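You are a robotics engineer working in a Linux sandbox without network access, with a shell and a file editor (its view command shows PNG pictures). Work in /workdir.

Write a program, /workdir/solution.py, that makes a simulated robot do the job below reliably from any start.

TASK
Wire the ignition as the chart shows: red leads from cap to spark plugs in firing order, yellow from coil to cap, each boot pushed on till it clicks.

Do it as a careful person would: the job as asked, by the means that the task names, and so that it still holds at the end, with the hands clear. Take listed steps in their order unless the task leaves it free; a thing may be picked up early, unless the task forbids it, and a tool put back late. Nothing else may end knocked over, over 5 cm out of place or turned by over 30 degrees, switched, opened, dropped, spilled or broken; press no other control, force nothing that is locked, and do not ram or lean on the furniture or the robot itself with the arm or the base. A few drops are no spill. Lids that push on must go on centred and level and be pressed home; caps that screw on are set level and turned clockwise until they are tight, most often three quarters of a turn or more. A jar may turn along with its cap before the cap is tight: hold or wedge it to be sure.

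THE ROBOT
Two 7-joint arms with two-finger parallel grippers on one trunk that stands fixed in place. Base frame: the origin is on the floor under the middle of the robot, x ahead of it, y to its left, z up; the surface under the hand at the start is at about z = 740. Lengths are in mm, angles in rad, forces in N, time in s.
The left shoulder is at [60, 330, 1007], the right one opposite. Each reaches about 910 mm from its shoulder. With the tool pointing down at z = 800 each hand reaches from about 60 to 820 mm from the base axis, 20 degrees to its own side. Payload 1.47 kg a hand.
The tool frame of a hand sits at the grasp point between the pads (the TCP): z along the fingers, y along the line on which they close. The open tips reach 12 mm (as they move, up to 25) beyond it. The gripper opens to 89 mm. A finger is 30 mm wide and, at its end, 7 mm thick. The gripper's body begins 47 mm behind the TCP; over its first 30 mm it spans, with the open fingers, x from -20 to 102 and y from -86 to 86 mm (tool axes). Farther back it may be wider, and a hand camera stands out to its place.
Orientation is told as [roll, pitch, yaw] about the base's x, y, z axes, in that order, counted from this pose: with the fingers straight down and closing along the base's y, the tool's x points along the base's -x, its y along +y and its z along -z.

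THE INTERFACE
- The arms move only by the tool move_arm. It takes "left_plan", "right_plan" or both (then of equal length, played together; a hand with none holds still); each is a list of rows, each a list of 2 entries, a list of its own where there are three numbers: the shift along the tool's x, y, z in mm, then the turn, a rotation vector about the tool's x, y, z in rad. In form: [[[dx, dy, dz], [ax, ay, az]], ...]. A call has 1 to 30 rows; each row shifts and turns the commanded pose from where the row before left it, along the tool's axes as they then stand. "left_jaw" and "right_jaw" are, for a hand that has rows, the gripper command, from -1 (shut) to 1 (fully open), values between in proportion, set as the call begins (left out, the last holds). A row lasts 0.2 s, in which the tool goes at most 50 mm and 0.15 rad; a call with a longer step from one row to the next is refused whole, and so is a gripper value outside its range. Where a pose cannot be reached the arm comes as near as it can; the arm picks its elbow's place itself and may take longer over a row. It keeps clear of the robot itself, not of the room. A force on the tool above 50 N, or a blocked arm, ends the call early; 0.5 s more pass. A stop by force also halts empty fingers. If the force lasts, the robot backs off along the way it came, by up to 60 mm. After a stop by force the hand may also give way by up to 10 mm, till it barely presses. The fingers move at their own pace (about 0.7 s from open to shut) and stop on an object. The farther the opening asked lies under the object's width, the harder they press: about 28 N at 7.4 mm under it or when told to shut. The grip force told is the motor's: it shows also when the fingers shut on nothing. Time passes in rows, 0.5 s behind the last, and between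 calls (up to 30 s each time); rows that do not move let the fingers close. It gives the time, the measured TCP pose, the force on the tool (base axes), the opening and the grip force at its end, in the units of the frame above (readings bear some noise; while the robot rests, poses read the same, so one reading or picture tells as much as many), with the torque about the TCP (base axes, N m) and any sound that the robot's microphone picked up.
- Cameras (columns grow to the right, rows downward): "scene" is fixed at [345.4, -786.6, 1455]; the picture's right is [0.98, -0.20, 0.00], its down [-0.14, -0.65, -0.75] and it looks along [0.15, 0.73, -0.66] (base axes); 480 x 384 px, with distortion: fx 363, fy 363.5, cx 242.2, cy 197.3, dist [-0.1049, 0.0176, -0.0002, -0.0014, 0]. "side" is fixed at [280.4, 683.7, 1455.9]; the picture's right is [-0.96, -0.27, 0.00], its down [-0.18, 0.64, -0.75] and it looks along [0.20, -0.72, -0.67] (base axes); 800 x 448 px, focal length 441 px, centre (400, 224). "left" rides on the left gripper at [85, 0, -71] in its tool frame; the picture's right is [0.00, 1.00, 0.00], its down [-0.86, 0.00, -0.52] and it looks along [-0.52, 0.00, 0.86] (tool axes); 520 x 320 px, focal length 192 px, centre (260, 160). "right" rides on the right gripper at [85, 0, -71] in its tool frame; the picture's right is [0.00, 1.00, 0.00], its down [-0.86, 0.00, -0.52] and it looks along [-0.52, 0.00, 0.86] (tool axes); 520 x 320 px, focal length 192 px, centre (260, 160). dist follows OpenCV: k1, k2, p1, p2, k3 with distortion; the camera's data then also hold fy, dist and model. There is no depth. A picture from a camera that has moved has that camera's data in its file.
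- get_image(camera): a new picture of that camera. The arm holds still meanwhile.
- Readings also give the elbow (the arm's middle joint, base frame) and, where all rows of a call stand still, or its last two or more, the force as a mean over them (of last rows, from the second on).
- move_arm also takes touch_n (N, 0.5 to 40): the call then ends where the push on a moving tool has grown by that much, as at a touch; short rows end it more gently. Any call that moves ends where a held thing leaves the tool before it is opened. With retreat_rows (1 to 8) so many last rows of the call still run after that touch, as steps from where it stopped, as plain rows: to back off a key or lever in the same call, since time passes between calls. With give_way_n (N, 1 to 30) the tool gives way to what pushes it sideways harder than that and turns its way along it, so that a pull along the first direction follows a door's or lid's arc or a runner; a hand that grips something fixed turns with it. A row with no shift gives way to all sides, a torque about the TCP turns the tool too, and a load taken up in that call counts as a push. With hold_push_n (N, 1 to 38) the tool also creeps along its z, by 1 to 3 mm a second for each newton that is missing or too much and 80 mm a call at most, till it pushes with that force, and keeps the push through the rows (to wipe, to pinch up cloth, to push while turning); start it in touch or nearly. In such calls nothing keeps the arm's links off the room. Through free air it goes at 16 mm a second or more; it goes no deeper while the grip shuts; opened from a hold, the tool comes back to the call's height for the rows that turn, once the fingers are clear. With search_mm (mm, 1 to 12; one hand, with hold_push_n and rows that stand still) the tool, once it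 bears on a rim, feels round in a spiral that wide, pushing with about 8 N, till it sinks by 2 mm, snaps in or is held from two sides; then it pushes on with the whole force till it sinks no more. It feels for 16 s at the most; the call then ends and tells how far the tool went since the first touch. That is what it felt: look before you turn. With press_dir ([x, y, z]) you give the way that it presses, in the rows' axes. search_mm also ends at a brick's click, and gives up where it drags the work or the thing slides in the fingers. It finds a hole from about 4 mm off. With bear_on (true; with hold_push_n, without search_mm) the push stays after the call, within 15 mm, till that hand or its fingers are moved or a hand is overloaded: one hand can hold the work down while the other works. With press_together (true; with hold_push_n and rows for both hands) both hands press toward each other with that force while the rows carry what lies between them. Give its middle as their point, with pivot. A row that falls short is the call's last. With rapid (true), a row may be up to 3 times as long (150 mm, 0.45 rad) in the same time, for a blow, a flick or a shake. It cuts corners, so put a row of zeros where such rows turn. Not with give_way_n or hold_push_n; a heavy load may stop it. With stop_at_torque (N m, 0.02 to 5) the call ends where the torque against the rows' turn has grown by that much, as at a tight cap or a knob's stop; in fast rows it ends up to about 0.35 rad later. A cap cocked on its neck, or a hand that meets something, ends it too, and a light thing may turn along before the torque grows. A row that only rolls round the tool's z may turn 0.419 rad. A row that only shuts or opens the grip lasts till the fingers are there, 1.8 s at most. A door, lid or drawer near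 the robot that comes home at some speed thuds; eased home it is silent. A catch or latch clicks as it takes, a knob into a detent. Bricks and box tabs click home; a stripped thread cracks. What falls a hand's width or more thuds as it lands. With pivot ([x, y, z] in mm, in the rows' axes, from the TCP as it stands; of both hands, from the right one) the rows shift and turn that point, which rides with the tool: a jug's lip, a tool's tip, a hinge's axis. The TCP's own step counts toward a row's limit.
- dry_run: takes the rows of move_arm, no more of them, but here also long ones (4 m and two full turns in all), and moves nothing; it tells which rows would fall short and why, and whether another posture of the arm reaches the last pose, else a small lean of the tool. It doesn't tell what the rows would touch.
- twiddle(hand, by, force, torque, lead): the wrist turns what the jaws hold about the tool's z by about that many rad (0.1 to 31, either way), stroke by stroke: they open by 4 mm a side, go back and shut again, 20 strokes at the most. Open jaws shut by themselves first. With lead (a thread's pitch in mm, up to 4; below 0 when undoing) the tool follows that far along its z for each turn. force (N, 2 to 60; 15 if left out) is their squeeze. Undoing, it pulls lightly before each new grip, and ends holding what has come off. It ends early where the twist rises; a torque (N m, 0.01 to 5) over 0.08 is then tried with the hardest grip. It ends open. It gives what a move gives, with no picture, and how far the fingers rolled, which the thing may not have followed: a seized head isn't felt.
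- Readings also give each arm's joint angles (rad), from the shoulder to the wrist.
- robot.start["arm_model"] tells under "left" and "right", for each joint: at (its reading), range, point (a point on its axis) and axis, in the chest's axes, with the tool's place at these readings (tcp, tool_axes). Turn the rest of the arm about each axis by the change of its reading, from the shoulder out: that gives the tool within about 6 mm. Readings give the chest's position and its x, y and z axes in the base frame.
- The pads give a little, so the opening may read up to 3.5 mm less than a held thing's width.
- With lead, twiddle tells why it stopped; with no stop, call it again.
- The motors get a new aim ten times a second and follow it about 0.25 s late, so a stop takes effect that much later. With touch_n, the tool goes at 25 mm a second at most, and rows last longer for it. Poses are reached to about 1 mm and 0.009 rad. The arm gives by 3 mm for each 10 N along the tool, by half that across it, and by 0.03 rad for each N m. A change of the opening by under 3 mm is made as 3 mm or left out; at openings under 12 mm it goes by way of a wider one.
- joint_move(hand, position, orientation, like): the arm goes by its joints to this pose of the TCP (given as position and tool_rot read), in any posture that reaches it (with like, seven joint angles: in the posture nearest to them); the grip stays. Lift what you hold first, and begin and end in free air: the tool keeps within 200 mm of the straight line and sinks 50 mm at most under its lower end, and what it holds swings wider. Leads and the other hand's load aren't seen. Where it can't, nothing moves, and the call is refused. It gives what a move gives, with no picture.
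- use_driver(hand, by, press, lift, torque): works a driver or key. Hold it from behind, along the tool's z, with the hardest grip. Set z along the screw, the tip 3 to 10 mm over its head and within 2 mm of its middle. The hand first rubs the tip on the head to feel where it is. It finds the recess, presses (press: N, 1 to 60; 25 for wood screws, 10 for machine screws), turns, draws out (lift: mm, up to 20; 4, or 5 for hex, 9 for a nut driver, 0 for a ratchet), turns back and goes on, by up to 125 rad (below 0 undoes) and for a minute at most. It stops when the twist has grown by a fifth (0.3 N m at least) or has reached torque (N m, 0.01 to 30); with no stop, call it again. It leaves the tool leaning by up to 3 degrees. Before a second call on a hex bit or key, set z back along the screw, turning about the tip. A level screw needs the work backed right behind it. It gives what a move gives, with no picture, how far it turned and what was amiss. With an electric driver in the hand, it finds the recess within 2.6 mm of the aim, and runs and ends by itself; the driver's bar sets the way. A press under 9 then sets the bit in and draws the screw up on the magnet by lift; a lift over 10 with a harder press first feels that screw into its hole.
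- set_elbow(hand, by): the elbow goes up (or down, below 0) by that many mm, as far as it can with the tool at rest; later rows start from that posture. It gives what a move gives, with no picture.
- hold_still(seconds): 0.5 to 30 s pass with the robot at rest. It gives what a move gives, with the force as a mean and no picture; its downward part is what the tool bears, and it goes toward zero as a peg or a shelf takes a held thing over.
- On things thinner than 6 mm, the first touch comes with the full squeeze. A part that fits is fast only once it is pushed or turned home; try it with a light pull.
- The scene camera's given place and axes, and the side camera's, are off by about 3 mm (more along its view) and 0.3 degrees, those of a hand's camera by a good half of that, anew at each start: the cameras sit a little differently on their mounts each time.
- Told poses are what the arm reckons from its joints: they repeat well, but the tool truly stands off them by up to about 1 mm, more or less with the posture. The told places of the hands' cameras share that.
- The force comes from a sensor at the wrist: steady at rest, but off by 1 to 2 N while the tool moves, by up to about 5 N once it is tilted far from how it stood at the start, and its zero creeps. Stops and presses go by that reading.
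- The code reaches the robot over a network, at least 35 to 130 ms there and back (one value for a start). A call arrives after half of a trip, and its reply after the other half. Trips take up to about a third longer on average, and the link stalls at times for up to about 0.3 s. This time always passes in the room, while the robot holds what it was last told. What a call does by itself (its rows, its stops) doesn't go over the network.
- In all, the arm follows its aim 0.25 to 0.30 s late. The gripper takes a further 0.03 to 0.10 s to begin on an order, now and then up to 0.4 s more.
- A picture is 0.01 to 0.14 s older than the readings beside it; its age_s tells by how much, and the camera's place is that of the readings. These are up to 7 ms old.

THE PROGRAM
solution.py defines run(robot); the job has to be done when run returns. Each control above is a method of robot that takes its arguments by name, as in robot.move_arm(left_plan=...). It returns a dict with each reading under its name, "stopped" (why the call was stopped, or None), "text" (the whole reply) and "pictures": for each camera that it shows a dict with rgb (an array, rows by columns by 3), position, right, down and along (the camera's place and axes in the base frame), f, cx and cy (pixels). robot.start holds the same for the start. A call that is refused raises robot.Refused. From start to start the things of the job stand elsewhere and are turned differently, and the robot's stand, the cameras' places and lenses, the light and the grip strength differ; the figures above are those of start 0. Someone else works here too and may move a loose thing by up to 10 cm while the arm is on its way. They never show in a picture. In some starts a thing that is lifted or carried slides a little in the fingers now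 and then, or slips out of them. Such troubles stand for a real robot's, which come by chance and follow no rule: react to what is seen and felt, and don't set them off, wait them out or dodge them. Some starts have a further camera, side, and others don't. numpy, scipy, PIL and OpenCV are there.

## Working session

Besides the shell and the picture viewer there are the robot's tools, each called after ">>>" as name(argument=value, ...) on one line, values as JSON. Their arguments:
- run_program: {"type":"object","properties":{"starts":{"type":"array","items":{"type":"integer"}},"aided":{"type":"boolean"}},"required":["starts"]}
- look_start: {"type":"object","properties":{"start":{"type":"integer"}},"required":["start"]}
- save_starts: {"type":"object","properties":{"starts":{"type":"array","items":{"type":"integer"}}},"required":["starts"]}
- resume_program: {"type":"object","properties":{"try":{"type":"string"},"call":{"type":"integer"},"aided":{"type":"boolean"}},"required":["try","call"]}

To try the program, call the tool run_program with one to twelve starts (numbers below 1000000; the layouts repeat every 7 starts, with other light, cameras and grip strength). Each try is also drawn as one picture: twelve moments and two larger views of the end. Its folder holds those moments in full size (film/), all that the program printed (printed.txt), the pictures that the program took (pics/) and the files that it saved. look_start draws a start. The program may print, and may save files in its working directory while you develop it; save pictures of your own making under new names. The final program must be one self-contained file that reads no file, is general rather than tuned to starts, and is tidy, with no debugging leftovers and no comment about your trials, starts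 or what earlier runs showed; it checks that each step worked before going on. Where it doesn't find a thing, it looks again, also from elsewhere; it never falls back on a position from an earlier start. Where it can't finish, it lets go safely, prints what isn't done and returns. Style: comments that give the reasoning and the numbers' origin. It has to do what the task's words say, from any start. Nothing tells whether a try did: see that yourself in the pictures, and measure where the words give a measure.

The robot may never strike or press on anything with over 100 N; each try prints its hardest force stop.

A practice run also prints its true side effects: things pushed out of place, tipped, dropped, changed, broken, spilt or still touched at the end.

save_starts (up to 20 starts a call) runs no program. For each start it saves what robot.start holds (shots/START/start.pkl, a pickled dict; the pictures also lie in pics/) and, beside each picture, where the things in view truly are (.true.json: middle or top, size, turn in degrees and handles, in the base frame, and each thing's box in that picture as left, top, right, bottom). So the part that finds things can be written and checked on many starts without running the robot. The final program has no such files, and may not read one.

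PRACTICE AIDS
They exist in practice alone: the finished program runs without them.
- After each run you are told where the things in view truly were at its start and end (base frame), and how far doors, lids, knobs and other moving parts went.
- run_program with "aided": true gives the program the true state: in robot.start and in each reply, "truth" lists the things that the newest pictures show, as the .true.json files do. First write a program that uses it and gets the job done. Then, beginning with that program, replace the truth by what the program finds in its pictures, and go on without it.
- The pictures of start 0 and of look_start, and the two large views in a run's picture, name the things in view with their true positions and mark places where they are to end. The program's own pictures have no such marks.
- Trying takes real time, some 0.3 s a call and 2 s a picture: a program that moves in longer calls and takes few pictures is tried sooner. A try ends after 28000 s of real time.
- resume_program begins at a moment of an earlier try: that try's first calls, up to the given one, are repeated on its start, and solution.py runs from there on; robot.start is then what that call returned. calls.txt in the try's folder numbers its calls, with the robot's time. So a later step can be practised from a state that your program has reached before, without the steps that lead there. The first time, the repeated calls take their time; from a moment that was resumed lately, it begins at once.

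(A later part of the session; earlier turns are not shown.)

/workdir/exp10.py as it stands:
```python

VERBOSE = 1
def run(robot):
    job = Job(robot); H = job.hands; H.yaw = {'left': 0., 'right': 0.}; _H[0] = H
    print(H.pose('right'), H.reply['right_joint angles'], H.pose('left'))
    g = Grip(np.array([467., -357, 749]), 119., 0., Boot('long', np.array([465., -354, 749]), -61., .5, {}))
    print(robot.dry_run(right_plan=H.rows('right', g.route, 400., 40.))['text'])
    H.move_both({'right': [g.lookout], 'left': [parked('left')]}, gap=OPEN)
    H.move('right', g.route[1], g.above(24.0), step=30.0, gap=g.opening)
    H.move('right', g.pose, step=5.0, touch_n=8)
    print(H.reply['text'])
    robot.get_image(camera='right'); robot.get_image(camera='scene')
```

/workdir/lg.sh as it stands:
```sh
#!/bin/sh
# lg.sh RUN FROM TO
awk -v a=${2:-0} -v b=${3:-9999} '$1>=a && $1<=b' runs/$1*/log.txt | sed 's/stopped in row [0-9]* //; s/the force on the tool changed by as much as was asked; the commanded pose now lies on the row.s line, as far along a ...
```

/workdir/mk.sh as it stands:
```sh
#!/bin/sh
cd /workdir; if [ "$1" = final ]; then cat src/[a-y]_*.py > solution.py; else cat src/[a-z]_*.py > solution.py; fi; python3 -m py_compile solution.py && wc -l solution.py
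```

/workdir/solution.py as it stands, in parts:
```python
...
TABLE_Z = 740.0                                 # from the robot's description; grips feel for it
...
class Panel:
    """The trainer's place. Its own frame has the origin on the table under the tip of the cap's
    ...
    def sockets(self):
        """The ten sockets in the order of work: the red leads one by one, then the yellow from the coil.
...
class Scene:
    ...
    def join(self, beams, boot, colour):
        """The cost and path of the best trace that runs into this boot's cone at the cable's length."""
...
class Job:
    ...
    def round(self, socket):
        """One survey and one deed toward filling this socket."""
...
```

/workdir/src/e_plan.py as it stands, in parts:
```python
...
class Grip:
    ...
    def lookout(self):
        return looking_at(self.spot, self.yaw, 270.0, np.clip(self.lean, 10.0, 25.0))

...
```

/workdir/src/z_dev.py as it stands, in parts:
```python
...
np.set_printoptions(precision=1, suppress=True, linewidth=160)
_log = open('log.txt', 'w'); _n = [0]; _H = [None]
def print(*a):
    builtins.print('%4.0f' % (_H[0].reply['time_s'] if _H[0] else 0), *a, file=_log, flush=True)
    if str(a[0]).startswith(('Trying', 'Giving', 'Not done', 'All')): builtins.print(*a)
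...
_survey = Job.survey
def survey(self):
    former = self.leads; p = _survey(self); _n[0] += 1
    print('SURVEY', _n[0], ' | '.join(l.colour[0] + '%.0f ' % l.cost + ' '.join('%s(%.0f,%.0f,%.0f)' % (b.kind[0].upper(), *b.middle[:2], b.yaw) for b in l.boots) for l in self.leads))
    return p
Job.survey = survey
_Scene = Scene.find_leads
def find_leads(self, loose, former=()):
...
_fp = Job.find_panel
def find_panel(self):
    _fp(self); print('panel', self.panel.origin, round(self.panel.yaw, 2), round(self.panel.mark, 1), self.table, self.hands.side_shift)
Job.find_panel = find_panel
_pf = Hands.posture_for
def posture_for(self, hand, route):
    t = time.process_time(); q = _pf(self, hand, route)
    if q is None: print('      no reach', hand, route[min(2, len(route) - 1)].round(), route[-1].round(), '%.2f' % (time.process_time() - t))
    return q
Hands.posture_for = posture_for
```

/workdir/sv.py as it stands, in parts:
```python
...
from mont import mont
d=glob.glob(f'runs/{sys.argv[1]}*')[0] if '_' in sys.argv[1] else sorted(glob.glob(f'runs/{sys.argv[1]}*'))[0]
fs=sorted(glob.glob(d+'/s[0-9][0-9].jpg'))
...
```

```bash
cd /workdir && ./lg.sh 016_start0 0 720 190
```

```text
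  24 panel [559.1  25.1 740. ] 0.16 22.1 ((290.0), (-644.0), (534.0)) {'left': (-2.416233090530664), 'right': (-0.8428720083246349)}
  28 SURVEY 1 r3 L(315,-217,-92) S(325,315,89) | r3 L(373,-401,-92) S(379,132,88) | r2 S(548,152,73) L(433,-367,-102) | r1 L(530,-227,-91) S(526,305,86) | y2 S(611,302,76) S(545,-65,-98)
  33 drag  right red long [ 315. -217.] by Grip long [ 315. -221.] -92 0.0 [ 333. -420.  768.  -90.    0.    0.]
  46 SURVEY 2 r4 L(334,-419,-92) S(322,114,91) | r-5 S(379,132,88) L(373,-401,-92) | r-6 S(548,152,74) L(432,-367,-100) | r-7 L(530,-227,-91) S(527,306,87) | y-6 S(545,-65,-98) S(611,301,76)
  52 drag  right red short [548. 152.] by Grip None [496. -22.] -105 0.0 [424. -23. 766. -90.   0.   0.]
  66 SURVEY 3 r-3 S(321,114,89) L(334,-419,-91) | r-5 S(379,133,89) L(374,-400,-92) | r2 S(440,157,85) L(398,-375,-96) | r-7 L(530,-227,-91) S(526,305,86) | y-6 S(611,302,76) S(545,-65,-101)
  68       joint_move right [0.82, -0.77, -0.12, 2.44, -0.36, 1.19, 0.8]
  72 drag  right red long [ 374. -400.] by Grip None [ 374. -336.] 90 0.0 [ 379. -352.  766.   90.    0.    0.]
  80       stop (right hand): the force on the tool passed its limit at 50 N (the readings are from after the stop); the commanded pose is now the measured one None
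  80 Trying again: (right hand): the force on the tool passed its limit at 50 N (the readings are from after the stop); the commanded pose is now the measured one
  86 SURVEY 4 r-3 L(333,-418,-89) S(322,114,91) | r-6 L(377,-416,-90) S(377,117,92) | r-6 S(445,158,84) L(409,-373,-92) | r-7 S(527,304,87) L(530,-226,-89) | y-6 S(544,-66,-97) S(611,301,77)
  89       joint_move right [1.18, -1.03, -0.5, 2.44, -0.72, 1.42, 0.87]
  92 drag  right red long [ 409. -373.] by Grip long [ 409. -368.] -92 55.0 [ 425. -399.  770.  -90.   55.    0.]
 104 SURVEY 5 r-3 L(334,-418,-91) S(322,114,90) | r-4 S(378,116,89) L(377,-417,-91) | r3 S(439,116,86) L(426,-418,-90) | r-6 S(526,305,84) L(530,-227,-91) | y-6 S(611,302,76) S(545,-65,-101)
 107       joint_move right [1.16, -0.81, -0.33, 2.4, -0.56, 1.3, 0.99]
 110 drag  left red short [526. 305.] by Grip short [526. 309.] 84 0.0 [468. 308. 768.  90.   0.   0.]
 122 SURVEY 6 r-3 L(334,-418,-90) S(322,114,90) | r-4 L(377,-417,-91) S(378,116,90) | r-5 S(439,116,86) L(426,-418,-90) | r2 L(532,-222,-87) S(466,306,89) | y-6 S(611,301,76) S(546,-65,-102)
 126       joint_move right [1.88, -1.14, -0.62, 2.35, -0.96, 1.74, 1.36]
 128 drag  right red long [ 532. -222.] by Hook None [ 540. -159.] 0 58.0 [ 465. -159.  766.    0.   58.    0.]
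 142 SURVEY 7 r-3 L(334,-419,-90) S(322,114,90) | r-5 S(378,116,89) L(377,-417,-92) | r-6 S(439,116,86) L(426,-418,-92) | r2 S(406,292,108) L(464,-221,-107) | y-6 S(611,301,76) S(546,-65,-10
 144       joint_move left [0.15, -0.82, 0.33, 2.44, 0.09, 1.14, 0.4]
 146       joint_move right [1.16, -0.82, -0.33, 2.41, -0.56, 1.3, 0.99]
 150 drag  left red short [406. 292.] by Grip short [405. 295.] 108 0.0 [468. 296. 768.  90.   0.   0.]
 163 SURVEY 8 r-4 L(334,-419,-91) S(321,114,90) | r-5 S(377,116,89) L(377,-417,-91) | r-5 L(426,-418,-90) S(439,116,85) | r2 S(467,294,88) L(468,-235,-101) | y-6 S(611,301,76) S(546,-65,-100
 168 drag  right red long [ 468. -235.] by Grip long [ 467. -239.] -101 0.0 [ 470. -419.  768.  -90.    0.    0.]
 182 SURVEY 9 r-4 L(334,-418,-92) S(322,114,90) | r-5 L(377,-417,-92) S(378,117,89) | r-6 L(426,-417,-92) S(439,116,88) | r2 S(472,115,86) L(471,-419,-88) | y-6 S(546,-65,-99) S(611,301,76)
 185       joint_move left [0.14, -0.83, 0.34, 2.44, 0.1, 1.14, 0.4]
 188 drag  left red short [439. 116.] by Grip short [440. 120.] 88 0.0 [423. 129. 768.  90.   0.   0.]
 193 Trying again: a finger landed on something
 199 SURVEY 10 r-4 L(333,-418,-89) S(321,114,90) | r-5 L(377,-416,-90) S(378,116,90) | r-6 S(439,116,87) L(425,-417,-90) | r-6 S(472,115,88) L(471,-417,-89) | y-6 S(546,-65,-102) S(611,301,7
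 203 drag  left yellow short [611. 301.] by Grip short [612. 305.] 78 0.0 [344. 493. 768. 123.   0.   0.]
 219 SURVEY 11 r-4 L(334,-419,-92) S(322,114,90) | r-5 L(378,-417,-92) S(378,116,89) | r-6 S(439,116,86) L(426,-418,-90) | r-6 S(472,114,86) L(472,-419,-88) | y2 S(511,161,-66) S(343,492,116
 222       joint_move left [0.46, -0.77, 0.12, 2.44, -0.13, 1.14, 0.6]
 225 plug [('left', 'cap tower for plug 4', ([472., 114., 750.]), 86)]
 232       held [ 14.8  -0.7 -20.6] tilt 90
 232    ahead [((37.2), (36.375), 13.2)]
 235       held [ 15.1   9.  -18.4] tilt 91
 235    later 35.375 13.2
 241    sunk 16.1 [16.1 -0.6 -0.8 -0.3 -0.5  0.2] [1.9, -1.2, -2.1] []
 243       stop (left hand): touch snap
 243    push [20.1 -0.7 -1.   0.1  0.   0.1] [4.9, -2.0, -2.4] ['snap']
 246       OFF left [501.5 -14.8 912.2   0.2  30.   25. ] [-3.3  1.   0.8  0.   0.   0. ] [0.28, 0.43, 0.72, 1.85, -1.03, 1.24, 1.35] [0.2, 0.4, 0.5]
 249 SURVEY 12 r-4 L(334,-419,-91) S(322,114,90) | r-5 L(378,-417,-92) S(377,116,90) | r-7 S(433,116,87) L(421,-418,-92) | y-6 S(511,160,-66) S(343,491,116) | r1 L(476,-421,-71)
 253       joint_move right [1.88, -1.14, -0.61, 2.35, -0.96, 1.74, 1.36]
 255 plug [('right', 'plug 4', ([ 476., -421.,  749.]), -71)]
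 262       held [  8.6  -0.1 -22.2] tilt 90
 262    ahead [((42.2), (40.125), 17.6)]
 265       held [  8.8  -0.6 -22. ] tilt 90
 265    later 38.625 18.0
 271    sunk 35.0 [35.   0.3 -1.4  0.  -0.3  0. ] [1.5, 1.6, -3.3] []
 272    push [40.   0.1 -1.6  0.2  0.1  0.2] [6.8, 3.0, -5.0] []
 274       stop None snap
 274       OFF right [ 560.8 -258.   824.2    0.3   30.1    0.2] [-8.5  0.4  0.3 -0.1 -0.9 -0.3] [1.83, -1.19, -1.61, 2.4, -1.84, 1.05, 1.25] [-13.2, -3.3, 0.3]
 275       OFF right [ 543.8 -257.2  824.8    0.3   29.2   -0.1] [ 8.1 -0.5 -0.5 -0.1  0.7  0.2] [1.82, -1.19, -1.61, 2.41, -1.86, 1.04, 1.26] [6.5, 1.7, -7.2]
 275    push [43.1  0.4 -1.5  0.  -0.1  0.1] [6.5, 1.7, -7.2] ['snap']
 278       OFF right [ 499.6 -257.9  933.3    0.2   29.9    0. ] [-3.5  0.1  1.1  0.1  0.   0.1] [1.58, -1.14, -1.19, 2.55, -1.51, 1.17, 1.16] [0.0, -0.5, -0.1]
 281 SURVEY 13 r-4 L(334,-419,-91) S(321,115,91) | r-5 S(378,116,88) L(377,-417,-91) | r-6 S(433,116,88) L(421,-418,-92) | y-5 S(510,160,-66) S(343,491,116)
 284       joint_move left [0.46, -0.77, 0.12, 2.44, -0.13, 1.14, 0.6]
 285       joint_move right [1.16, -0.82, -0.33, 2.41, -0.56, 1.3, 0.99]
 288 plug [('left', 'cap tower for plug 2', ([433., 116., 750.]), 88)]
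 295       held [ 14.6   0.4 -19.6] tilt 95
 295    ahead [((36.3), (37.375), 12.8)]
 298       held [ 15.2  -0.1 -19.5] tilt 95
 298    later 36.625 13.2
 304    sunk 15.0 [15.  -0.6 -2.   0.2 -0.5  0.1] [1.7, -1.6, -2.4] []
 305    push [17.8 -0.3 -1.7  0.1 -0.4  0.1] [1.6, -1.0, -3.0] []
 306       stop None snap
 306       OFF left [564.5  60.1 828.5   0.3  29.6   0.1] [-9.1 -0.1  0.3 -0.2 -0.7  0.2] [-0.03, 0.4, 0.57, 2.14, -1.19, 0.46, 1.5] [-13.9, 2.3, 1.8]
 307       OFF left [546.3  59.9 829.1   0.   28.9   0.3] [ 8.8  0.2 -0.4  0.2  0.5 -0.3] [-0.02, 0.39, 0.56, 2.14, -1.21, 0.45, 1.52] [2.6, -2.1, -5.1]
 307    push [20.4 -0.3 -1.5  0.  -0.6  0. ] [2.6, -2.1, -5.1] ['snap']
 311       OFF left [503.3  59.9 938.1   0.3  29.3   0. ] [-3.2  0.   0.  -0.1  0.6  0.3] [-0.11, -0.04, 0.72, 2.32, -0.59, 0.5, 1.09] [0.1, 0.5, 0.6]
 313 SURVEY 14 r-3 L(334,-419,-91) S(322,114,91) | r-6 L(377,-417,-91) S(378,116,90) | r7 L(413,-354,-83) | y-5 S(510,160,-66) S(343,491,116)
 317       joint_move right [1.88, -1.13, -0.62, 2.34, -0.96, 1.74, 1.36]
 320 plug [('right', 'plug 2', ([ 413., -354.,  749.]), -83)]
 326       held [  8.9   0.  -20.1] tilt 90
 326    ahead [((42.4), (40.125), 18.0)]
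 330       held [  8.7   0.6 -20.4] tilt 90
 330    later 38.875 18.0
 336    sunk 35.9 [35.9  0.6 -1.8  0.1 -0.1 -0.2] [1.2, -0.3, -3.3] []
 337    push [40.6  0.5 -1.6  0.2 -0.3 -0.2] [7.3, 2.4, -5.5] []
 339       stop None snap
 339       OFF right [ 560.8 -145.5  823.1    0.4   29.7   -0.2] [-9.1  0.3  0.2 -0.1 -0.3 -0.2] [2.24, -0.9, -1.75, 2.28, -1.72, 0.93, 1.52] [-11.4, -3.6, -1.3]
 340       OFF right [ 542.6 -144.9  823.5    0.2   29.4   -0.3] [ 8.8 -0.5 -0.5 -0.1  0.8  0.3] [2.23, -0.9, -1.75, 2.29, -1.74, 0.92, 1.54] [6.5, 2.8, -7.9]
 340    push [43.2  0.6 -1.7 -0.1  0.2  0. ] [6.5, 2.8, -7.9] ['snap']
 343       OFF right [ 498.8 -145.5  932.     0.1   30.2    0. ] [-3.5 -0.4  2.3  0.   0.   0. ] [1.9, -0.83, -1.26, 2.42, -1.41, 1.05, 1.41] [-0.2, -0.7, -0.1]
 346 SURVEY 15 r-3 L(334,-419,-91) S(322,114,90) | r-6 L(377,-417,-92) S(378,116,90) | y-6 S(510,161,-65) S(344,492,116)
 349       joint_move left [0.81, -0.77, -0.12, 2.43, -0.36, 1.19, 0.8]
 350       joint_move right [1.16, -0.81, -0.33, 2.41, -0.56, 1.3, 0.99]
 354 plug [('left', 'cap tower for plug 3', ([378., 116., 750.]), 90)]
 360       held [ 14.2  -0.5 -20.4] tilt 90
 360    ahead [((37.1), (36.375), 13.2)]
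 364       held [ 14.5   0.5 -20.8] tilt 91
 364    later 35.625 13.2
 369    sunk 16.1 [16.1 -0.1 -1.1  0.3 -0.1 -0.1] [2.0, -0.9, -1.0] []
 370       stop (left hand): touch snap
 370    push [21.4 -0.  -0.8  0.2 -0.1 -0.1] [7.6, -4.2, -3.9] ['snap']
 374       OFF left [503.  -10.4 967.5   0.4  29.9  -0.1] [-3.5  1.3  0.7 -0.1  0.1  0. ] [0.43, 0.06, 0.33, 2.11, -0.62, 0.67, 1.19] [-0.1, 0.2, 0.4]
 376 SURVEY 16 r-3 L(334,-419,-92) S(322,114,91) | y-6 S(510,160,-65) S(343,491,118) | r9 L(378,-411,-84)
 379       joint_move right [1.88, -1.13, -0.62, 2.35, -0.96, 1.74, 1.36]
 382 plug [('right', 'plug 3', ([ 378., -411.,  749.]), -84)]
 389       held [  8.4  -0.  -21.5] tilt 91
 389    ahead [((43.0), (40.375), 18.0)]
 392       held [  8.   -0.3 -21.5] tilt 91
 392    later 38.375 18.0
 400    sunk 36.4 [36.4  0.7 -1.6 -0.  -0.4 -0.3] [1.0, -0.1, -3.4] []
 402       stop (right hand): touch snap
 402    push [41.2  0.3 -1.9  0.3  0.  -0.1] [8.1, 2.0, -5.5] ['snap']
 406       OFF right [ 496.3 -201.9  932.1    0.4   30.1   -0.1] [-3.3  0.2  2.2  0.   0.   0. ] [1.74, -1.02, -1.2, 2.51, -1.48, 1.14, 1.3] [0.0, -0.7, 0.0]
 408 SURVEY 17 r-4 L(333,-419,-91) S(322,115,90) | y-6 S(510,161,-66) S(343,492,118)
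 411       joint_move left [0.8, -0.76, -0.11, 2.42, -0.35, 1.2, 0.79]
 413       joint_move right [1.16, -0.81, -0.33, 2.4, -0.56, 1.3, 0.99]
 416 plug [('left', 'cap tower for plug 1', ([322., 115., 750.]), 90)]
 422       held [ 15.   -0.1 -20.7] tilt 91
 422    ahead [((37.2), (37.125), 13.2)]
 426       held [ 15.6   0.3 -20.5] tilt 91
 426    later 36.875 13.2
 430    sunk 15.5 [15.5  0.2 -1.1 -0.  -0.4  0.1] [-0.4, 0.3, 0.1] []
 432       stop (left hand): touch snap
 432    push [20.6  0.  -1.   0.  -0.1  0. ] [7.2, -1.9, -2.4] ['snap']
 438 SURVEY 18 y-5 S(510,160,-68) S(343,492,115) | r15 L(322,-358,-102)
 443 plug [('right', 'plug 1', ([ 322., -358.,  749.]), -102)]
 450       held [  9.2  -0.2 -21.3] tilt 90
 450    ahead [((43.1), (40.875), 17.6)]
 454       held [  8.7  -0.2 -22.1] tilt 90
 454    later 39.125 18.0
 460    sunk 36.4 [36.4  0.4 -1.3  0.2 -0.4  0. ] [1.5, 1.3, -3.3] []
 462    push [41.4  0.6 -1.6 -0.  -0.3 -0.1] [6.8, 2.4, -6.2] []
 463       stop None snap
 463       OFF right [560.8 -89.4 824.    0.1  29.7  -0.1] [-9.2 -0.   0.3 -0.1 -0.3 -0.1] [0.68, 0.31, -0.25, 2.26, -0.87, 0.19, 1.28] [-12.7, -1.4, 1.8]
 464       OFF right [542.4 -89.4 824.6  -0.   29.3  -0.2] [ 8.9 -0.1 -0.4 -0.1  0.6  0.3] [0.7, 0.31, -0.27, 2.26, -0.91, 0.18, 1.32] [6.7, 3.1, -7.7]
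 464    push [43.9  0.5 -1.4 -0.3 -0.1  0.1] [6.7, 3.1, -7.7] ['snap']
 467       OFF right [499.  -89.7 933.3  -0.   29.9   0.1] [-3.8 -0.   1.7  0.   0.   0. ] [0.72, -0.1, -0.16, 2.4, -0.66, 0.47, 1.09] [-0.2, -0.9, -0.2]
 469 SURVEY 19 y-6 S(510,160,-67) S(343,492,118)
 471       joint_move left [0.16, -0.82, 0.33, 2.44, 0.09, 1.14, 0.4]
 474 drag  left yellow short [510. 160.] by Grip short [508. 165.] -67 55.0 [343. 100. 770. -96.  55.   0.]
 489 SURVEY 20 y9 S(340,82,-95) S(360,454,86)
 493       joint_move left [1.51, -0.93, -0.52, 2.37, -0.76, 1.47, 1.16]
 496       OFF left [353.9 366.  919.4  86.2  15.    0. ] [-1.  -7.1  5.9 -3.   0.3 -0.2] [0.97, -0.83, -0.76, 2.66, -0.81, 1.35, 2.14] [-1.1, 0.2, 0.1]
 496       OFF right [348.3 170.5 919.4 -95.2  15.    0. ] [  0.7 -26.5  13.8   7.6   0.7   0.1] [0.88, 0.53, 0.28, 1.41, -0.26, 1.47, 2.73] [0.1, 0.2, 0.1]
 496 Trying again: an arm fell short of its goal
 500 SURVEY 21 y2 S(340,81,-95) S(360,454,86)
 502       joint_move left [1.43, -1.16, -0.57, 2.41, -0.86, 1.59, 1.0]
 506       OFF right [347.5 169.5 919.4 -94.8  15.    0. ] [  1.1 -17.    4.7   3.4   0.4  -0.1] [0.87, 0.57, 0.3, 1.37, -0.26, 1.48, 2.79] [0.0, -0.3, -0.1]
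 506 Trying again: an arm fell short of its goal
 507       OFF left [ 340.  130. 1090.    0.   22.    0.] [  12.9  229.6 -166.3   83.4   -7.    -0.1] [1.02, -0.87, -0.8, 2.66, -0.85, 1.38, 2.17] [-1.1, 0.4, 0.0]
 507       OFF right [ 340. -130. 1090.    0.   22.    0.] [   7.7  276.1 -162.3  -89.4   -6.6   -0.2] [0.86, 0.54, 0.3, 1.41, -0.27, 1.46, 2.76] [-0.1, -0.5, 0.0]
 507 SURVEY 22 y-1 S(341,82,-95) S(360,453,88)
 511 drag  left yellow short [341.  82.] by Grip None [357. 390.] 89 0.0 [381. 393. 766.  84.   0.   0.]
 523 SURVEY 23 y10 S(341,87,-99) S(385,457,84)
 528       OFF left [375.7 368.4 919.4  84.   15.    0. ] [ -2.8 -19.   15.9  -7.9   0.5   0.2] [1.09, -0.83, -0.82, 2.6, -0.85, 1.38, 2.07] [-0.8, -0.2, 0.0]
 528       OFF right [355.5 174.9 919.4 -99.2  15.    0. ] [ -0.6 -51.4  24.1  14.7   1.1  -0.2] [0.91, 0.46, 0.2, 1.48, -0.24, 1.46, 2.63] [-0.4, -0.3, -0.3]
 528 Trying again: an arm fell short of its goal
 531 SURVEY 24 y2 S(341,86,-97) S(386,456,86)
 533       joint_move left [1.43, -1.17, -0.57, 2.42, -0.87, 1.59, 1.01]
 536       OFF right [351.9 174.3 919.4 -97.   15.    0. ] [  0.8 -16.    7.5   3.6   0.2   0.2] [0.95, 0.59, 0.18, 1.33, -0.2, 1.48, 2.79] [0.3, -0.3, 0.2]
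 536 Trying again: an arm fell short of its goal
 537       OFF left [ 340.  130. 1090.    0.   22.    0.] [  38.7  232.6 -167.2   85.    -6.6   -0. ] [1.12, -0.8, -0.9, 2.57, -0.88, 1.37, 2.2] [-0.9, 0.0, 0.3]
 537       OFF right [ 340. -130. 1090.    0.   22.    0.] [  12.   282.  -160.5  -91.3   -6.8    0.1] [0.94, 0.56, 0.18, 1.37, -0.21, 1.47, 2.75] [0.0, -0.5, 0.0]
 537 SURVEY 25 y-1 S(342,86,-99) S(386,455,85)
 545 drag F left yellow short [342.  86.] by Grip short [341.  82.] -99 0.0 [341.  27. 768. -99.   0.   0.]
 558 SURVEY 26 y10 S(340,28,-102) S(380,398,81)
 562 drag  left yellow short [380. 398.] by Grip short [381. 402.] 81 0.0 [388. 459. 768.  84.   0.   0.]
 573 SURVEY 27 y10 S(348,86,-95) S(387,456,81)
 573 Trying again: the lead for the coil cannot be gripped
 575 SURVEY 28 y1 S(347,84,-94) S(388,455,83)
 579       joint_move left [-0.15, -0.89, 0.28, 2.49, 0.21, 1.14, 0.02]
 582 drag F left yellow short [347.  84.] by Grip short [347.  89.] -94 55.0 [348.  46. 770. -94.  55.   0.]
 594 SURVEY 29 y11 S(346,28,-92) S(381,399,83)
 598       joint_move left [1.51, -0.92, -0.51, 2.37, -0.76, 1.47, 1.17]
 601 drag  left yellow short [381. 399.] by Grip short [381. 403.] 83 0.0 [388. 459. 768.  84.   0.   0.]
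 613 SURVEY 30 y11 S(351,87,-94) S(386,458,84)
 615       joint_move left [1.51, -0.93, -0.51, 2.37, -0.75, 1.47, 1.17]
 616       joint_move right [0.82, -0.76, -0.12, 2.42, -0.36, 1.2, 0.81]
 619       OFF left [376.6 369.6 919.4  83.8  15.    0. ] [-1.  -7.6  6.8 -3.3  0.4  0.1] [1.02, -0.77, -0.82, 2.6, -0.83, 1.31, 2.08] [-0.8, 0.3, 0.4]
 619       OFF right [356.7 175.  919.4 -93.8  15.    0. ] [ -0.5 -34.6  17.1   9.6   0.8  -0.3] [0.87, 0.52, 0.28, 1.41, -0.28, 1.48, 2.66] [-0.1, -0.4, 0.0]
 619 Trying again: an arm fell short of its goal
 622 SURVEY 31 y2 S(351,86,-94) S(386,456,82)
 626 drag F left yellow short [351.  86.] by Grip None [355. 140.] 82 0.0 [356.  85. 766.  82.   0.   0.]
 639 SURVEY 32 y12 S(350,32,-94) S(378,403,81)
 639       no reach right [379. 407. 766.  81.   0.   0.] [388. 459. 768.  84.   0.   0.] 0.01
 641       joint_move left [1.16, -0.81, -0.33, 2.4, -0.55, 1.3, 0.99]
 644 drag  left yellow short [378. 403.] by Grip short [379. 407.] -99 0.0 [388. 459. 768. -96.   0.   0.]
 656 SURVEY 33 y10 S(353,83,-94) S(386,454,81)
 658       joint_move left [1.51, -0.93, -0.51, 2.38, -0.75, 1.47, 1.17]
 662       OFF left [372.1 366.4 919.4  80.8  15.    0. ] [-0.2 -7.4  6.4 -3.1  0.4  0. ] [1.02, -0.8, -0.81, 2.62, -0.84, 1.31, 2.05] [-0.6, 0.6, 0.6]
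 662       OFF right [359.9 171.5 919.4 -94.5  15.    0. ] [ -2.  -34.5  16.8   9.8   0.8  -0.3] [0.82, 0.52, 0.33, 1.42, -0.3, 1.48, 2.68] [-0.2, 0.0, 0.0]
 662 Trying again: an arm fell short of its goal
 666 SURVEY 34 y2 S(353,82,-96) S(386,454,82)
 669 drag F left yellow short [353.  82.] by Grip None [356. 136.] 81 0.0 [357.  81. 766.  81.   0.   0.]
 673       stop (left hand): the force on the tool passed its limit at 50 N (the readings are from after the stop); the commanded pose is now the measured one None
 682 SURVEY 35 y12 S(352,28,-91) S(380,400,87)
 682       no reach right [380. 404. 766.  87.   0.   0.] [388. 459. 768.  84.   0.   0.] 0.01
 684       joint_move left [1.16, -0.81, -0.33, 2.4, -0.56, 1.3, 0.99]
 687 drag  left yellow short [380. 400.] by Grip short [380. 404.] -93 0.0 [388. 459. 768. -96.   0.   0.]
 700 SURVEY 36 y10 S(355,86,-95) S(388,457,87)
 704 drag  left yellow short [355.  86.] by Grip short [356.  91.] -95 55.0 [349. 101. 770. -96.  55.   0.]
 717 SURVEY 37 y2 S(346,85,-95) S(386,455,79)
 717 Trying again: the lead for the coil cannot be gripped
 719 SURVEY 38 y1 S(346,84,-94) S(387,455,83)
```

```bash
cd /workdir && ls runs/016_start0 | head -30; awk '{ if ($0 ~ / (7[4-9]|80)\.[0-9]/) print }' runs/016_start0/calls.txt | cut -c1-330 | head -30; head -5 runs/016_start0/calls.txt | cut -c1-300
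```

```text
calls.txt
film
film.png
log.txt
pics
printed.txt
s01.jpg
s02.jpg
s03.jpg
s04.jpg
s05.jpg
s06.jpg
s07.jpg
s08.jpg
s09.jpg
s10.jpg
s11.jpg
s12.jpg
s13.jpg
s14.jpg
s15.jpg
s16.jpg
s17.jpg
s18.jpg
s19.jpg
s20.jpg
s21.jpg
s22.jpg
s23.jpg
s24.jpg
45 74.3 s move_arm
46 75.8 s move_arm
47 76.8 s move_arm
48 78.6 s move_arm
49 79.5 s move_arm
50 80.7 s move_arm
1 4.7 s move_arm
2 6.5 s move_arm
3 6.5 s get_image
4 6.5 s get_image
5 11.3 s move_arm
```

View /workdir/runs/016_start0/film.png

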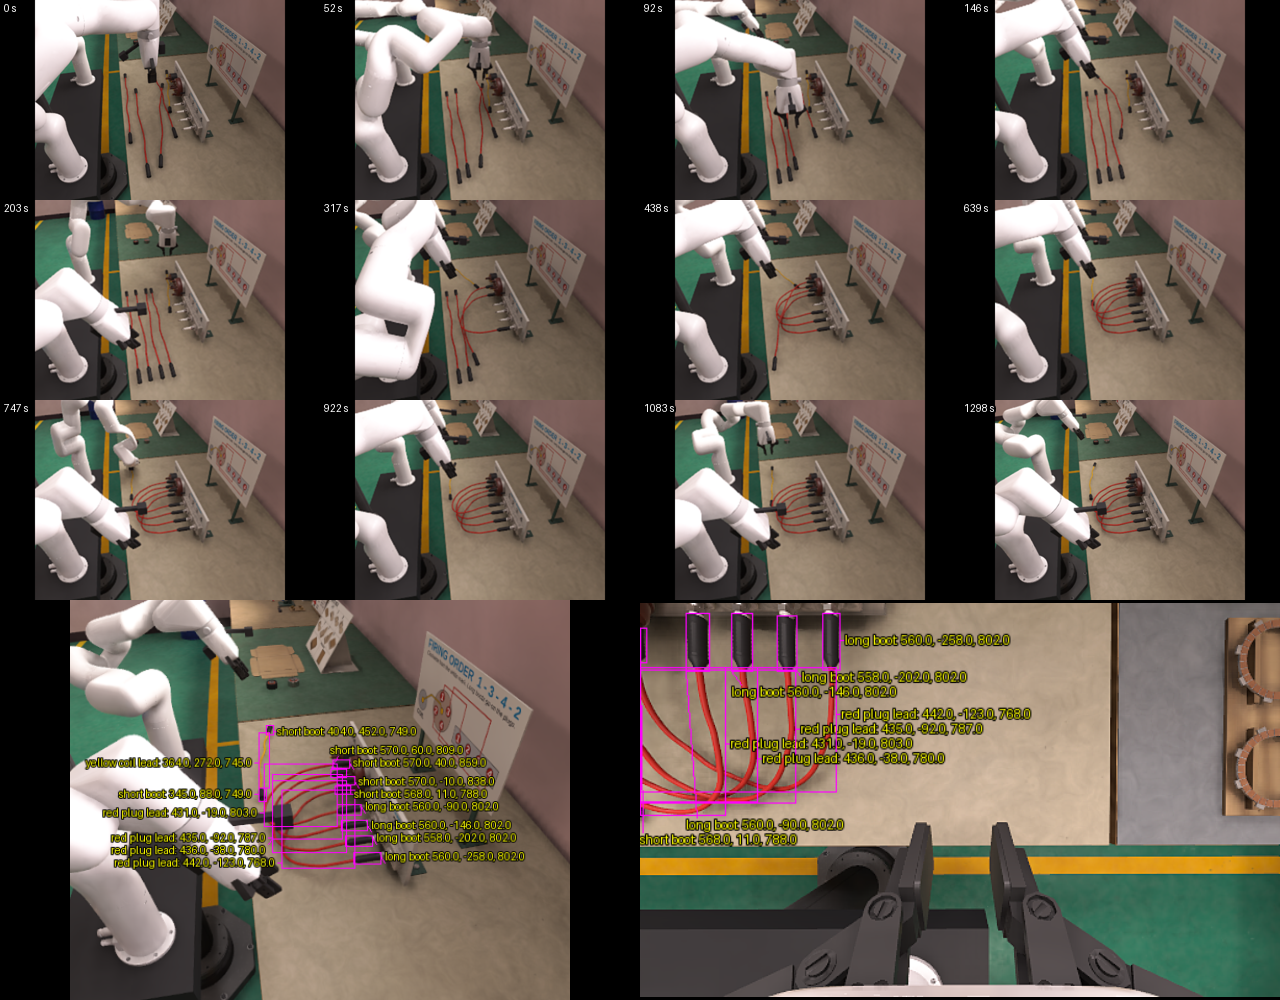

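```bash
cd /workdir && python3 - <<'E'
import re
p='src/e_plan.py'; s=open(p).read()
s=s.replace("np.clip(self.lean, 10.0, 25.0))","np.clip(self.lean - 15.0, 0.0, 25.0))")
open(p,'w').write(s)
p='src/z_dev.py'; s=open(p).read()
s=s.replace("""def survey(self):
    former = self.leads;""","""def survey(self):
    P = self.panel
    builtins.print('%4.0f' % self.hands.reply['time_s'], 'STATE', repr(dict(t=round(self.hands.reply['time_s'], 1), panel=[round(float(x), 2) for x in (*P.origin[:2], P.yaw, TABLE_Z, P.mark)], table=[float(x) for x in self.table],
        shift={h: round(float(x), 2) for h, x in self.hands.side_shift.items()}, filled=[s.filled for s in self.sockets], yaw={h: round(float(x)) for h, x in self.hands.yaw.items()},
        free={self.sockets.index(s): x.round().tolist() for s, x in self.free_end.items()})), file=_st, flush=True)
    former = self.leads;""")
s=s.replace("_log = open('log.txt', 'w');","RESUME = None\n_st = open('state.txt', 'w'); _log = open('log.txt', 'w');")
s=s.replace("""def find_panel(self):
    _fp(self);""","""def find_panel(self):
    if RESUME:
        _H[0] = self.hands
        self.panel = Panel(*RESUME['panel']); self.table = RESUME['table']; self.hands.side_shift = RESUME['shift']; self.hands.yaw = RESUME['yaw']
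        self.sockets = self.panel.sockets()
        for s, f in zip(self.sockets, RESUME['filled']): s.filled = f
        self.free_end = {self.sockets[k]: np.array(x) for k, x in RESUME['free'].items()}
        return
    _fp(self);""")
open(p,'w').write(s)
E
cat > rs.sh <<'E'
#!/bin/bash
# rs.sh RUN TIME [extra.py]: build solution.py to resume at the round that began at or just before TIME
cd /workdir
python3 - "$@" <<'P'
import sys,glob,ast
d=glob.glob(f'runs/{sys.argv[1]}*')[0]; T=float(sys.argv[2])
st=[ast.literal_eval(l.split('STATE')[1].strip()) for l in open(d+'/state.txt')]
s=[x for x in st if x['t']<=T+0.5][-1]
calls=[l.split() for l in open(d+'/calls.txt')]
n=[int(c[0]) for c in calls if float(c[1])<=s['t']+0.051][-1]
src=''.join(open(f).read() for f in sorted(glob.glob('src/[a-z]_*.py')))+'\nRESUME = '+repr(s)+'\n'
if len(sys.argv)>3: src+=open(sys.argv[3]).read()
open('solution.py','w').write(src); print(d,'call',n,s)
P
python3 -m py_compile solution.py
E
chmod +x rs.sh
echo " 467 STATE {'t':467.5,'panel':[559.1,25.1,0.16,740.0,22.1],'table':[290.,-644.,534.],'shift':{'left':-2.42,'right':-0.84},'filled':[True]*8+[False]*2,'yaw':{'left':0,'right':0},'free':{}}" | sed 's/\[True\]\*8+\[False\]\*2/[True,True,True,True,True,True,True,True,False,False]/' > runs/016_start0/state.txt
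awk '$2>465 && $2<471' runs/016_start0/calls.txt
cat > exp12.py <<'E'
Job.MAX_ROUNDS = 6
VERBOSE = 1
E
./rs.sh 016_start0 468 exp12.py; grep -n "resume\|arm_model" exp11.py exp10.py | head
```

```text
300 465.2 s move_arm
301 467.1 s move_arm
302 469.0 s move_arm
303 469.1 s get_image
304 469.2 s get_image
runs/016_start0 call 301 {'t': 467.5, 'panel': [559.1, 25.1, 0.16, 740.0, 22.1], 'table': [290.0, -644.0, 534.0], 'shift': {'left': -2.42, 'right': -0.84}, 'filled': [True, True, True, True, True, True, True, True, False, False], 'yaw': {'left': 0, 'right': 0}, 'free': {}}
```

>>> resume_program(try="016_start0", call=301, aided=true)

```text
start 0: the program ran to its end; ended at 543 s after 50 calls; force stops 1, the hardest at 50 N; side effects: none; picture: runs/017_start0/film.png
truly, at the start (base frame, mm): red plug lead middle [321.0, 55.0, 745.0]; short boot middle [326.0, 315.0, 750.0], turned 179.0 degrees; long boot middle [315.0, -214.0, 749.0], turned -1.0 degrees; red plug lead middle [376.0, -128.0, 745.0]; short boot middle [380.0, 132.0, 750.0], turned 179.0 degrees; long boot middle [372.0, -397.0, 749.0], turned -1.0 degrees; red plug lead middle [530.0, 45.0, 745.0]; short boot middle [528.0, 305.0, 750.0], turned 179.0 degrees; long boot middle [529.0, -225.0, 749.0], turned 0.0 degrees; red plug lead middle [489.0, -101.0, 745.0]; short boot middle [549.0, 151.0, 750.0], turned -29.0 degrees; long boot middle [432.0, -364.0, 749.0], turned 168.0 degrees; yellow coil lead middle [579.0, 119.0, 745.0]; short boot middle [613.0, 301.0, 750.0], turned -9.0 degrees; short boot middle [546.0, -63.0, 750.0], turned 167.0 degrees
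truly, at the end (base frame, mm): red plug lead middle [434.0, -15.0, 796.0]; short boot middle [570.0, 41.0, 859.0], turned 83.0 degrees; long boot middle [560.0, -90.0, 802.0], turned -89.0 degrees; red plug lead middle [436.0, -92.0, 784.0]; short boot middle [570.0, -11.0, 837.0], turned 68.0 degrees; long boot middle [558.0, -202.0, 802.0], turned -92.0 degrees; red plug lead middle [442.0, -123.0, 768.0]; short boot middle [568.0, 11.0, 788.0], turned 84.0 degrees; long boot middle [560.0, -258.0, 802.0], turned 88.0 degrees; red plug lead middle [437.0, -38.0, 777.0]; short boot middle [570.0, 60.0, 809.0], turned 91.0 degrees; long boot middle [560.0, -146.0, 802.0], turned 89.0 degrees; yellow coil lead middle [465.0, 90.0, 809.0]; short boot middle [564.0, 155.0, 803.0], turned -151.0 degrees; short boot middle [558.0, 26.0, 823.0], turned -104.0 degrees
```

```bash
cd /workdir && ./lg.sh 017_start0 0 720 200
```

```text
 470       OFF left [ 355.  170. 1090.    0.   22.    0.] [-0.3 -1.  -0.5  0.1  0.  -0.2] [0.49, -0.77, 0.11, 2.44, -0.14, 1.14, 0.62] [-0.6, 0.4, 0.2]
 470       OFF right [ 355. -170. 1090.    0.   22.    0.] [ 1.8  0.6  0.1  0.2 -0.2 -0.2] [0.82, -0.75, -0.12, 2.42, -0.36, 1.2, 0.8] [-0.2, -0.6, 0.5]
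 470 SURVEY 1 y2 S(510,161,-65) S(343,492,118)
 472       joint_move left [0.16, -0.82, 0.33, 2.44, 0.09, 1.13, 0.41]
 474       OFF left [471.1 244.6 909.7 -64.8  25.    0. ] [ 0.2  0.3  0.4 -0.1 -0.   0. ] [0.68, -0.26, -0.61, 2.53, 0.39, 0.64, -1.36] [-0.3, -0.1, 0.4]
 474       OFF right [ 330. -420. 1000.    0.   30.    0.] [-1.5  0.5 -0.4  0.2 -0.1  0.2] [0.42, -1.49, -0.66, 2.87, -0.8, 1.2, 0.27] [-0.6, -0.9, 0.5]
 474 drag  left yellow short [510. 161.] by Grip short [508. 166.] -65 55.0 [343. 100. 770. -96.  55.   0.]
 476       OFF left [504.  174.9 791.8 -66.2  55.    0. ] [-0.2  0.  -0.1  0.2  0.  -0.1] [0.82, 0.42, -0.79, 2.44, 1.83, 1.08, -2.58] [-0.2, -0.2, 0.9]
 478       OFF left [504.  174.9 767.8 -66.2  55.    0. ] [-0.1 -0.1 -0.6  0.2 -0.1 -0.1] [0.81, 0.51, -0.77, 2.42, 1.9, 1.14, -2.63] [-0.6, -0.5, 0.8]
 482       OFF left [342.6  99.8 769.8 -96.3  55.    0. ] [ 0.7 -0.4 -0.3  0.1  0.2  0.1] [0.98, 0.32, -0.74, 2.64, 1.6, 1.15, -2.82] [-0.5, -0.4, 0.3]
 485       OFF left [343.2  99.5 909.5 -96.2  55.2   0.1] [-0.2 -0.7  0.6  0.3 -0.2  0.2] [0.94, -0.38, -0.69, 2.74, 1.05, 0.84, -2.21] [-0.6, -0.6, 1.0]
 489       OFF left [ 355.  170. 1090.    0.   22.    0.] [ 0.5 -0.3 -0.7 -0.3 -0.1  0.1] [-0.2, -0.94, 0.54, 2.42, 0.37, 1.2, 0.15] [-0.6, -0.1, 0.4]
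 489       OFF right [ 355. -170. 1090.    0.   22.    0.] [ 0.1 -1.2 -0.4 -0.1  0.4 -0. ] [0.81, -0.77, -0.12, 2.43, -0.36, 1.19, 0.8] [-0.2, -0.6, -0.1]
 489 SURVEY 2 y12 S(341,82,-96) S(358,454,84)
 492       joint_move left [1.52, -0.92, -0.52, 2.37, -0.76, 1.47, 1.17]
 496       OFF left [354.1 417.2 939.   84.    0.    0. ] [-0.3  0.6  0.2 -0.1 -0.3  0.1] [0.89, -1.02, -0.95, 2.55, -0.78, 1.41, 1.88] [-1.2, 0.2, 0.5]
 496       OFF right [344.7 118.9 939.  -96.    0.    0. ] [-1.1  0.1  0.3  0.2 -0.  -0.3] [0.78, 0.24, 0.24, 1.84, -0.06, 1.08, 2.72] [0.1, -0.1, -0.3]
 496 plug [('left', 'coil', ([358., 454., 750.]), 84), ('right', "cap's middle tower", ([341.,  82., 750.]), -96)]
 496       OFF left [354.1 417.2 939.   84.    0.    0. ] [-0.3  0.2 -0.5  0.1  0.3  0. ] [0.88, -1.02, -0.94, 2.56, -0.78, 1.41, 1.88] [-0.9, 0.0, 0.1]
 498       OFF left [358.6 428.2 793.   88.5  15.    0. ] [ 0.5 -0.3  1.  -0.  -0.1 -0.1] [1.08, -0.62, -1.35, 2.75, -1.21, 0.94, 2.25] [-1.2, 0.2, 0.3]
 500       OFF left [358.6 428.2 769.   88.5  15.    0. ] [-0.1  0.4 -0.5 -0.1 -0.2 -0.3] [1.2, -0.55, -1.52, 2.74, -1.29, 0.83, 2.31] [-1.0, 0.3, 0.4]
 502       OFF right [344.7 118.9 939.  -96.    0.    0. ] [ 0.9 -0.2 -0.7 -0.3  0.1  0.2] [0.78, 0.24, 0.24, 1.84, -0.07, 1.08, 2.73] [-0.5, -0.3, -0.1]
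 504       OFF right [342.3 105.7 793.  -93.8  15.    0. ] [-0.3  1.   0.9  0.1  0.1 -0.3] [0.88, 0.57, 0.19, 1.76, -0.24, 1.08, 2.83] [0.1, 0.0, 0.0]
 505       OFF right [342.3 105.7 769.  -93.8  15.    0. ] [-0.5  0.2 -0.   0.1  0.1  0.2] [0.89, 0.61, 0.18, 1.77, -0.26, 1.02, 2.85] [-0.1, -0.1, -0.2]
 508       OFF left [358.6 428.6 798.5  88.4  14.8  -0.3] [ 0.  -0.2  0.7  0.   0.   0. ] [1.04, -0.63, -1.32, 2.75, -1.19, 0.94, 2.24] [-1.2, 0.2, -0.2]
 508       OFF right [341.6 105.5 799.3 -93.7  15.1   0.2] [0.2 0.3 0.2 0.  0.  0. ] [0.88, 0.56, 0.19, 1.76, -0.24, 1.08, 2.83] [0.0, -0.3, -0.4]
 508       held [ 24.6   0.3 -19.2] tilt 90
 508       held [ 21.9  -0.4 -19.5] tilt 90
 508    ahead [((45.4), (48.875), 13.2), ((45.6), (47.125), 13.2)]
 512       OFF left [489.3 154.8 890.    0.2  15.    0. ] [ 1.1 -0.2 -2.3  0.1  0.   0.2] [1.98, -0.61, -1.47, 2.34, -1.02, 0.89, 1.14] [-0.8, 0.3, 0.2]
 512       OFF right [386.6 -35.9 909.2 -59.8  15.    0. ] [ 0.4 -0.1 -1.1 -0.1  0.   0. ] [0.68, 0.03, 0.16, 2.18, -0.3, 1.03, 2.06] [-0.2, -0.6, -0.1]
 512       held [ 24.6   0.3 -18.7] tilt 90
 512    later 48.375 13.7
 514       OFF left [489.3 154.8 823.1   0.2  15.    0. ] [-1.2  0.1  0.2  0.1 -0.1  0.2] [2.17, -0.6, -1.75, 2.37, -1.17, 0.74, 1.26] [-0.7, -0.2, 0.3]
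 515       OFF left [509.3 154.8 823.1   0.2  15.    0. ] [ 0.4 -0.5 -0.2  0.1 -0.1  0.2] [2.24, -0.63, -1.81, 2.3, -1.17, 0.76, 1.23] [-0.6, 0.2, 0.2]
 517       OFF left [545.3 154.9 823.1   0.2  15.    0. ] [-12.   -0.1  -1.4  -0.1  -0.2   0.1] [2.3, -0.68, -1.87, 2.22, -1.17, 0.78, 1.19] [1.0, -0.4, -2.3]
 517    sunk 14.0 [14.  -0.  -1.4 -0.1 -0.2  0.1] [1.0, -0.4, -2.3] []
 519       stop (left hand): touch snap
 519       OFF left [545.3 154.8 821.7   0.1  14.8   0.1] [-6.3  0.2  0.9 -0.1  0.2 -0.1] [2.31, -0.68, -1.88, 2.21, -1.18, 0.78, 1.18] [7.0, -1.9, -5.1]
 519    push [19.7  0.2 -0.5 -0.2  0.   0. ] [7.0, -1.9, -5.1] ['snap']
 522       OFF left [497.4 154.8 936.1  -0.   15.1   0. ] [-3.5  0.7  1.1  0.   0.   0. ] [1.88, -0.61, -1.31, 2.28, -0.91, 0.99, 1.06] [-0.3, 0.3, -0.4]
 524       OFF left [ 330.  420. 1000.    0.   30.    0.] [-0.3 -0.4 -0.5 -0.3  0.1 -0.1] [0.71, -1.72, -0.72, 2.84, -1.01, 1.47, 0.46] [-0.6, 0.0, 0.5]
 527       OFF right [503.7  -6.6 900.    0.2  15.   22.9] [0.3 0.6 0.3 0.2 0.2 0.1] [0.43, 0.13, 0.2, 2.27, 0.44, 0.33, 0.28] [-0.3, -0.8, -0.2]
 527       held [ 21.1   7.9 -18.3] tilt 91
 527    later 45.375 13.2
 529       OFF right [503.6  17.6 842.7   0.2  15.   22.9] [-0.6 -0.9 -0.6 -0.3 -0.1  0.1] [0.46, 0.29, 0.22, 2.25, 0.46, 0.17, 0.27] [-0.3, -1.0, 0.0]
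 530       OFF right [503.6  17.6 842.7   0.2  15.   22.9] [-0.1  0.4  0.3  0.2 -0.1 -0. ] [0.46, 0.29, 0.22, 2.24, 0.46, 0.18, 0.27] [-0.2, -0.9, -0.4]
 532       OFF right [539.6  17.7 842.7   0.2  15.   22.9] [-8.1 -0.4 -1.3  0.2 -0.2  0. ] [0.44, 0.36, 0.21, 2.15, 0.44, 0.22, 0.25] [1.8, 0.9, -2.4]
 532    sunk 17.9 [17.9 -0.3 -1.3  0.2 -0.2  0. ] [1.8, 0.9, -2.4] []
 533       OFF right [543.5  17.3 841.4   0.4  14.8  22.9] [-10.8   0.9  -0.7  -0.3  -0.5  -0.7] [0.46, 0.36, 0.18, 2.14, 0.41, 0.24, 0.28] [-0.6, -0.6, -2.0]
 533    push [19.1  0.6 -2.  -0.1 -0.6 -0.7] [-0.6, -0.6, -2.0] []
 535       stop None snap
 535       OFF right [544.7  18.2 840.7   0.1  14.4  22.2] [-7.5 -0.   0.3 -0.1 -0.3  0.4] [0.44, 0.37, 0.19, 2.12, 0.42, 0.25, 0.27] [-14.1, -5.3, 1.9]
 536       OFF right [529.7  18.2 841.3   0.   14.1  22.5] [ 7.3  0.  -0.4 -0.   0.5  0.2] [0.44, 0.37, 0.19, 2.13, 0.42, 0.23, 0.26] [-1.9, -0.4, -4.2]
 536    push [23.4  0.6 -1.8 -0.1 -0.4 -0.2] [-1.9, -0.4, -4.2] ['snap']
 540       OFF right [495.1   0.9 951.2   0.2  15.   22.7] [ 0.7 -0.2  1.6 -0.  -0.  -0.1] [0.45, 0.02, 0.17, 2.22, 0.33, 0.47, 0.4] [-0.1, -0.5, -0.1]
 543       OFF left [ 330.  420. 1000.    0.   30.    0.] [-0.2  0.2 -0.4 -0.3 -0.1 -0.1] [0.71, -1.71, -0.72, 2.83, -1.01, 1.47, 0.46] [-0.5, 0.2, 0.5]
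 543       OFF right [ 330. -420. 1000.    0.   30.    0.] [-0.8 -0.1 -0.7  0.3  0.   0.5] [-0.11, -1.22, -0.33, 2.93, -0.19, 0.91, -0.23] [-0.3, -0.9, 0.4]
```

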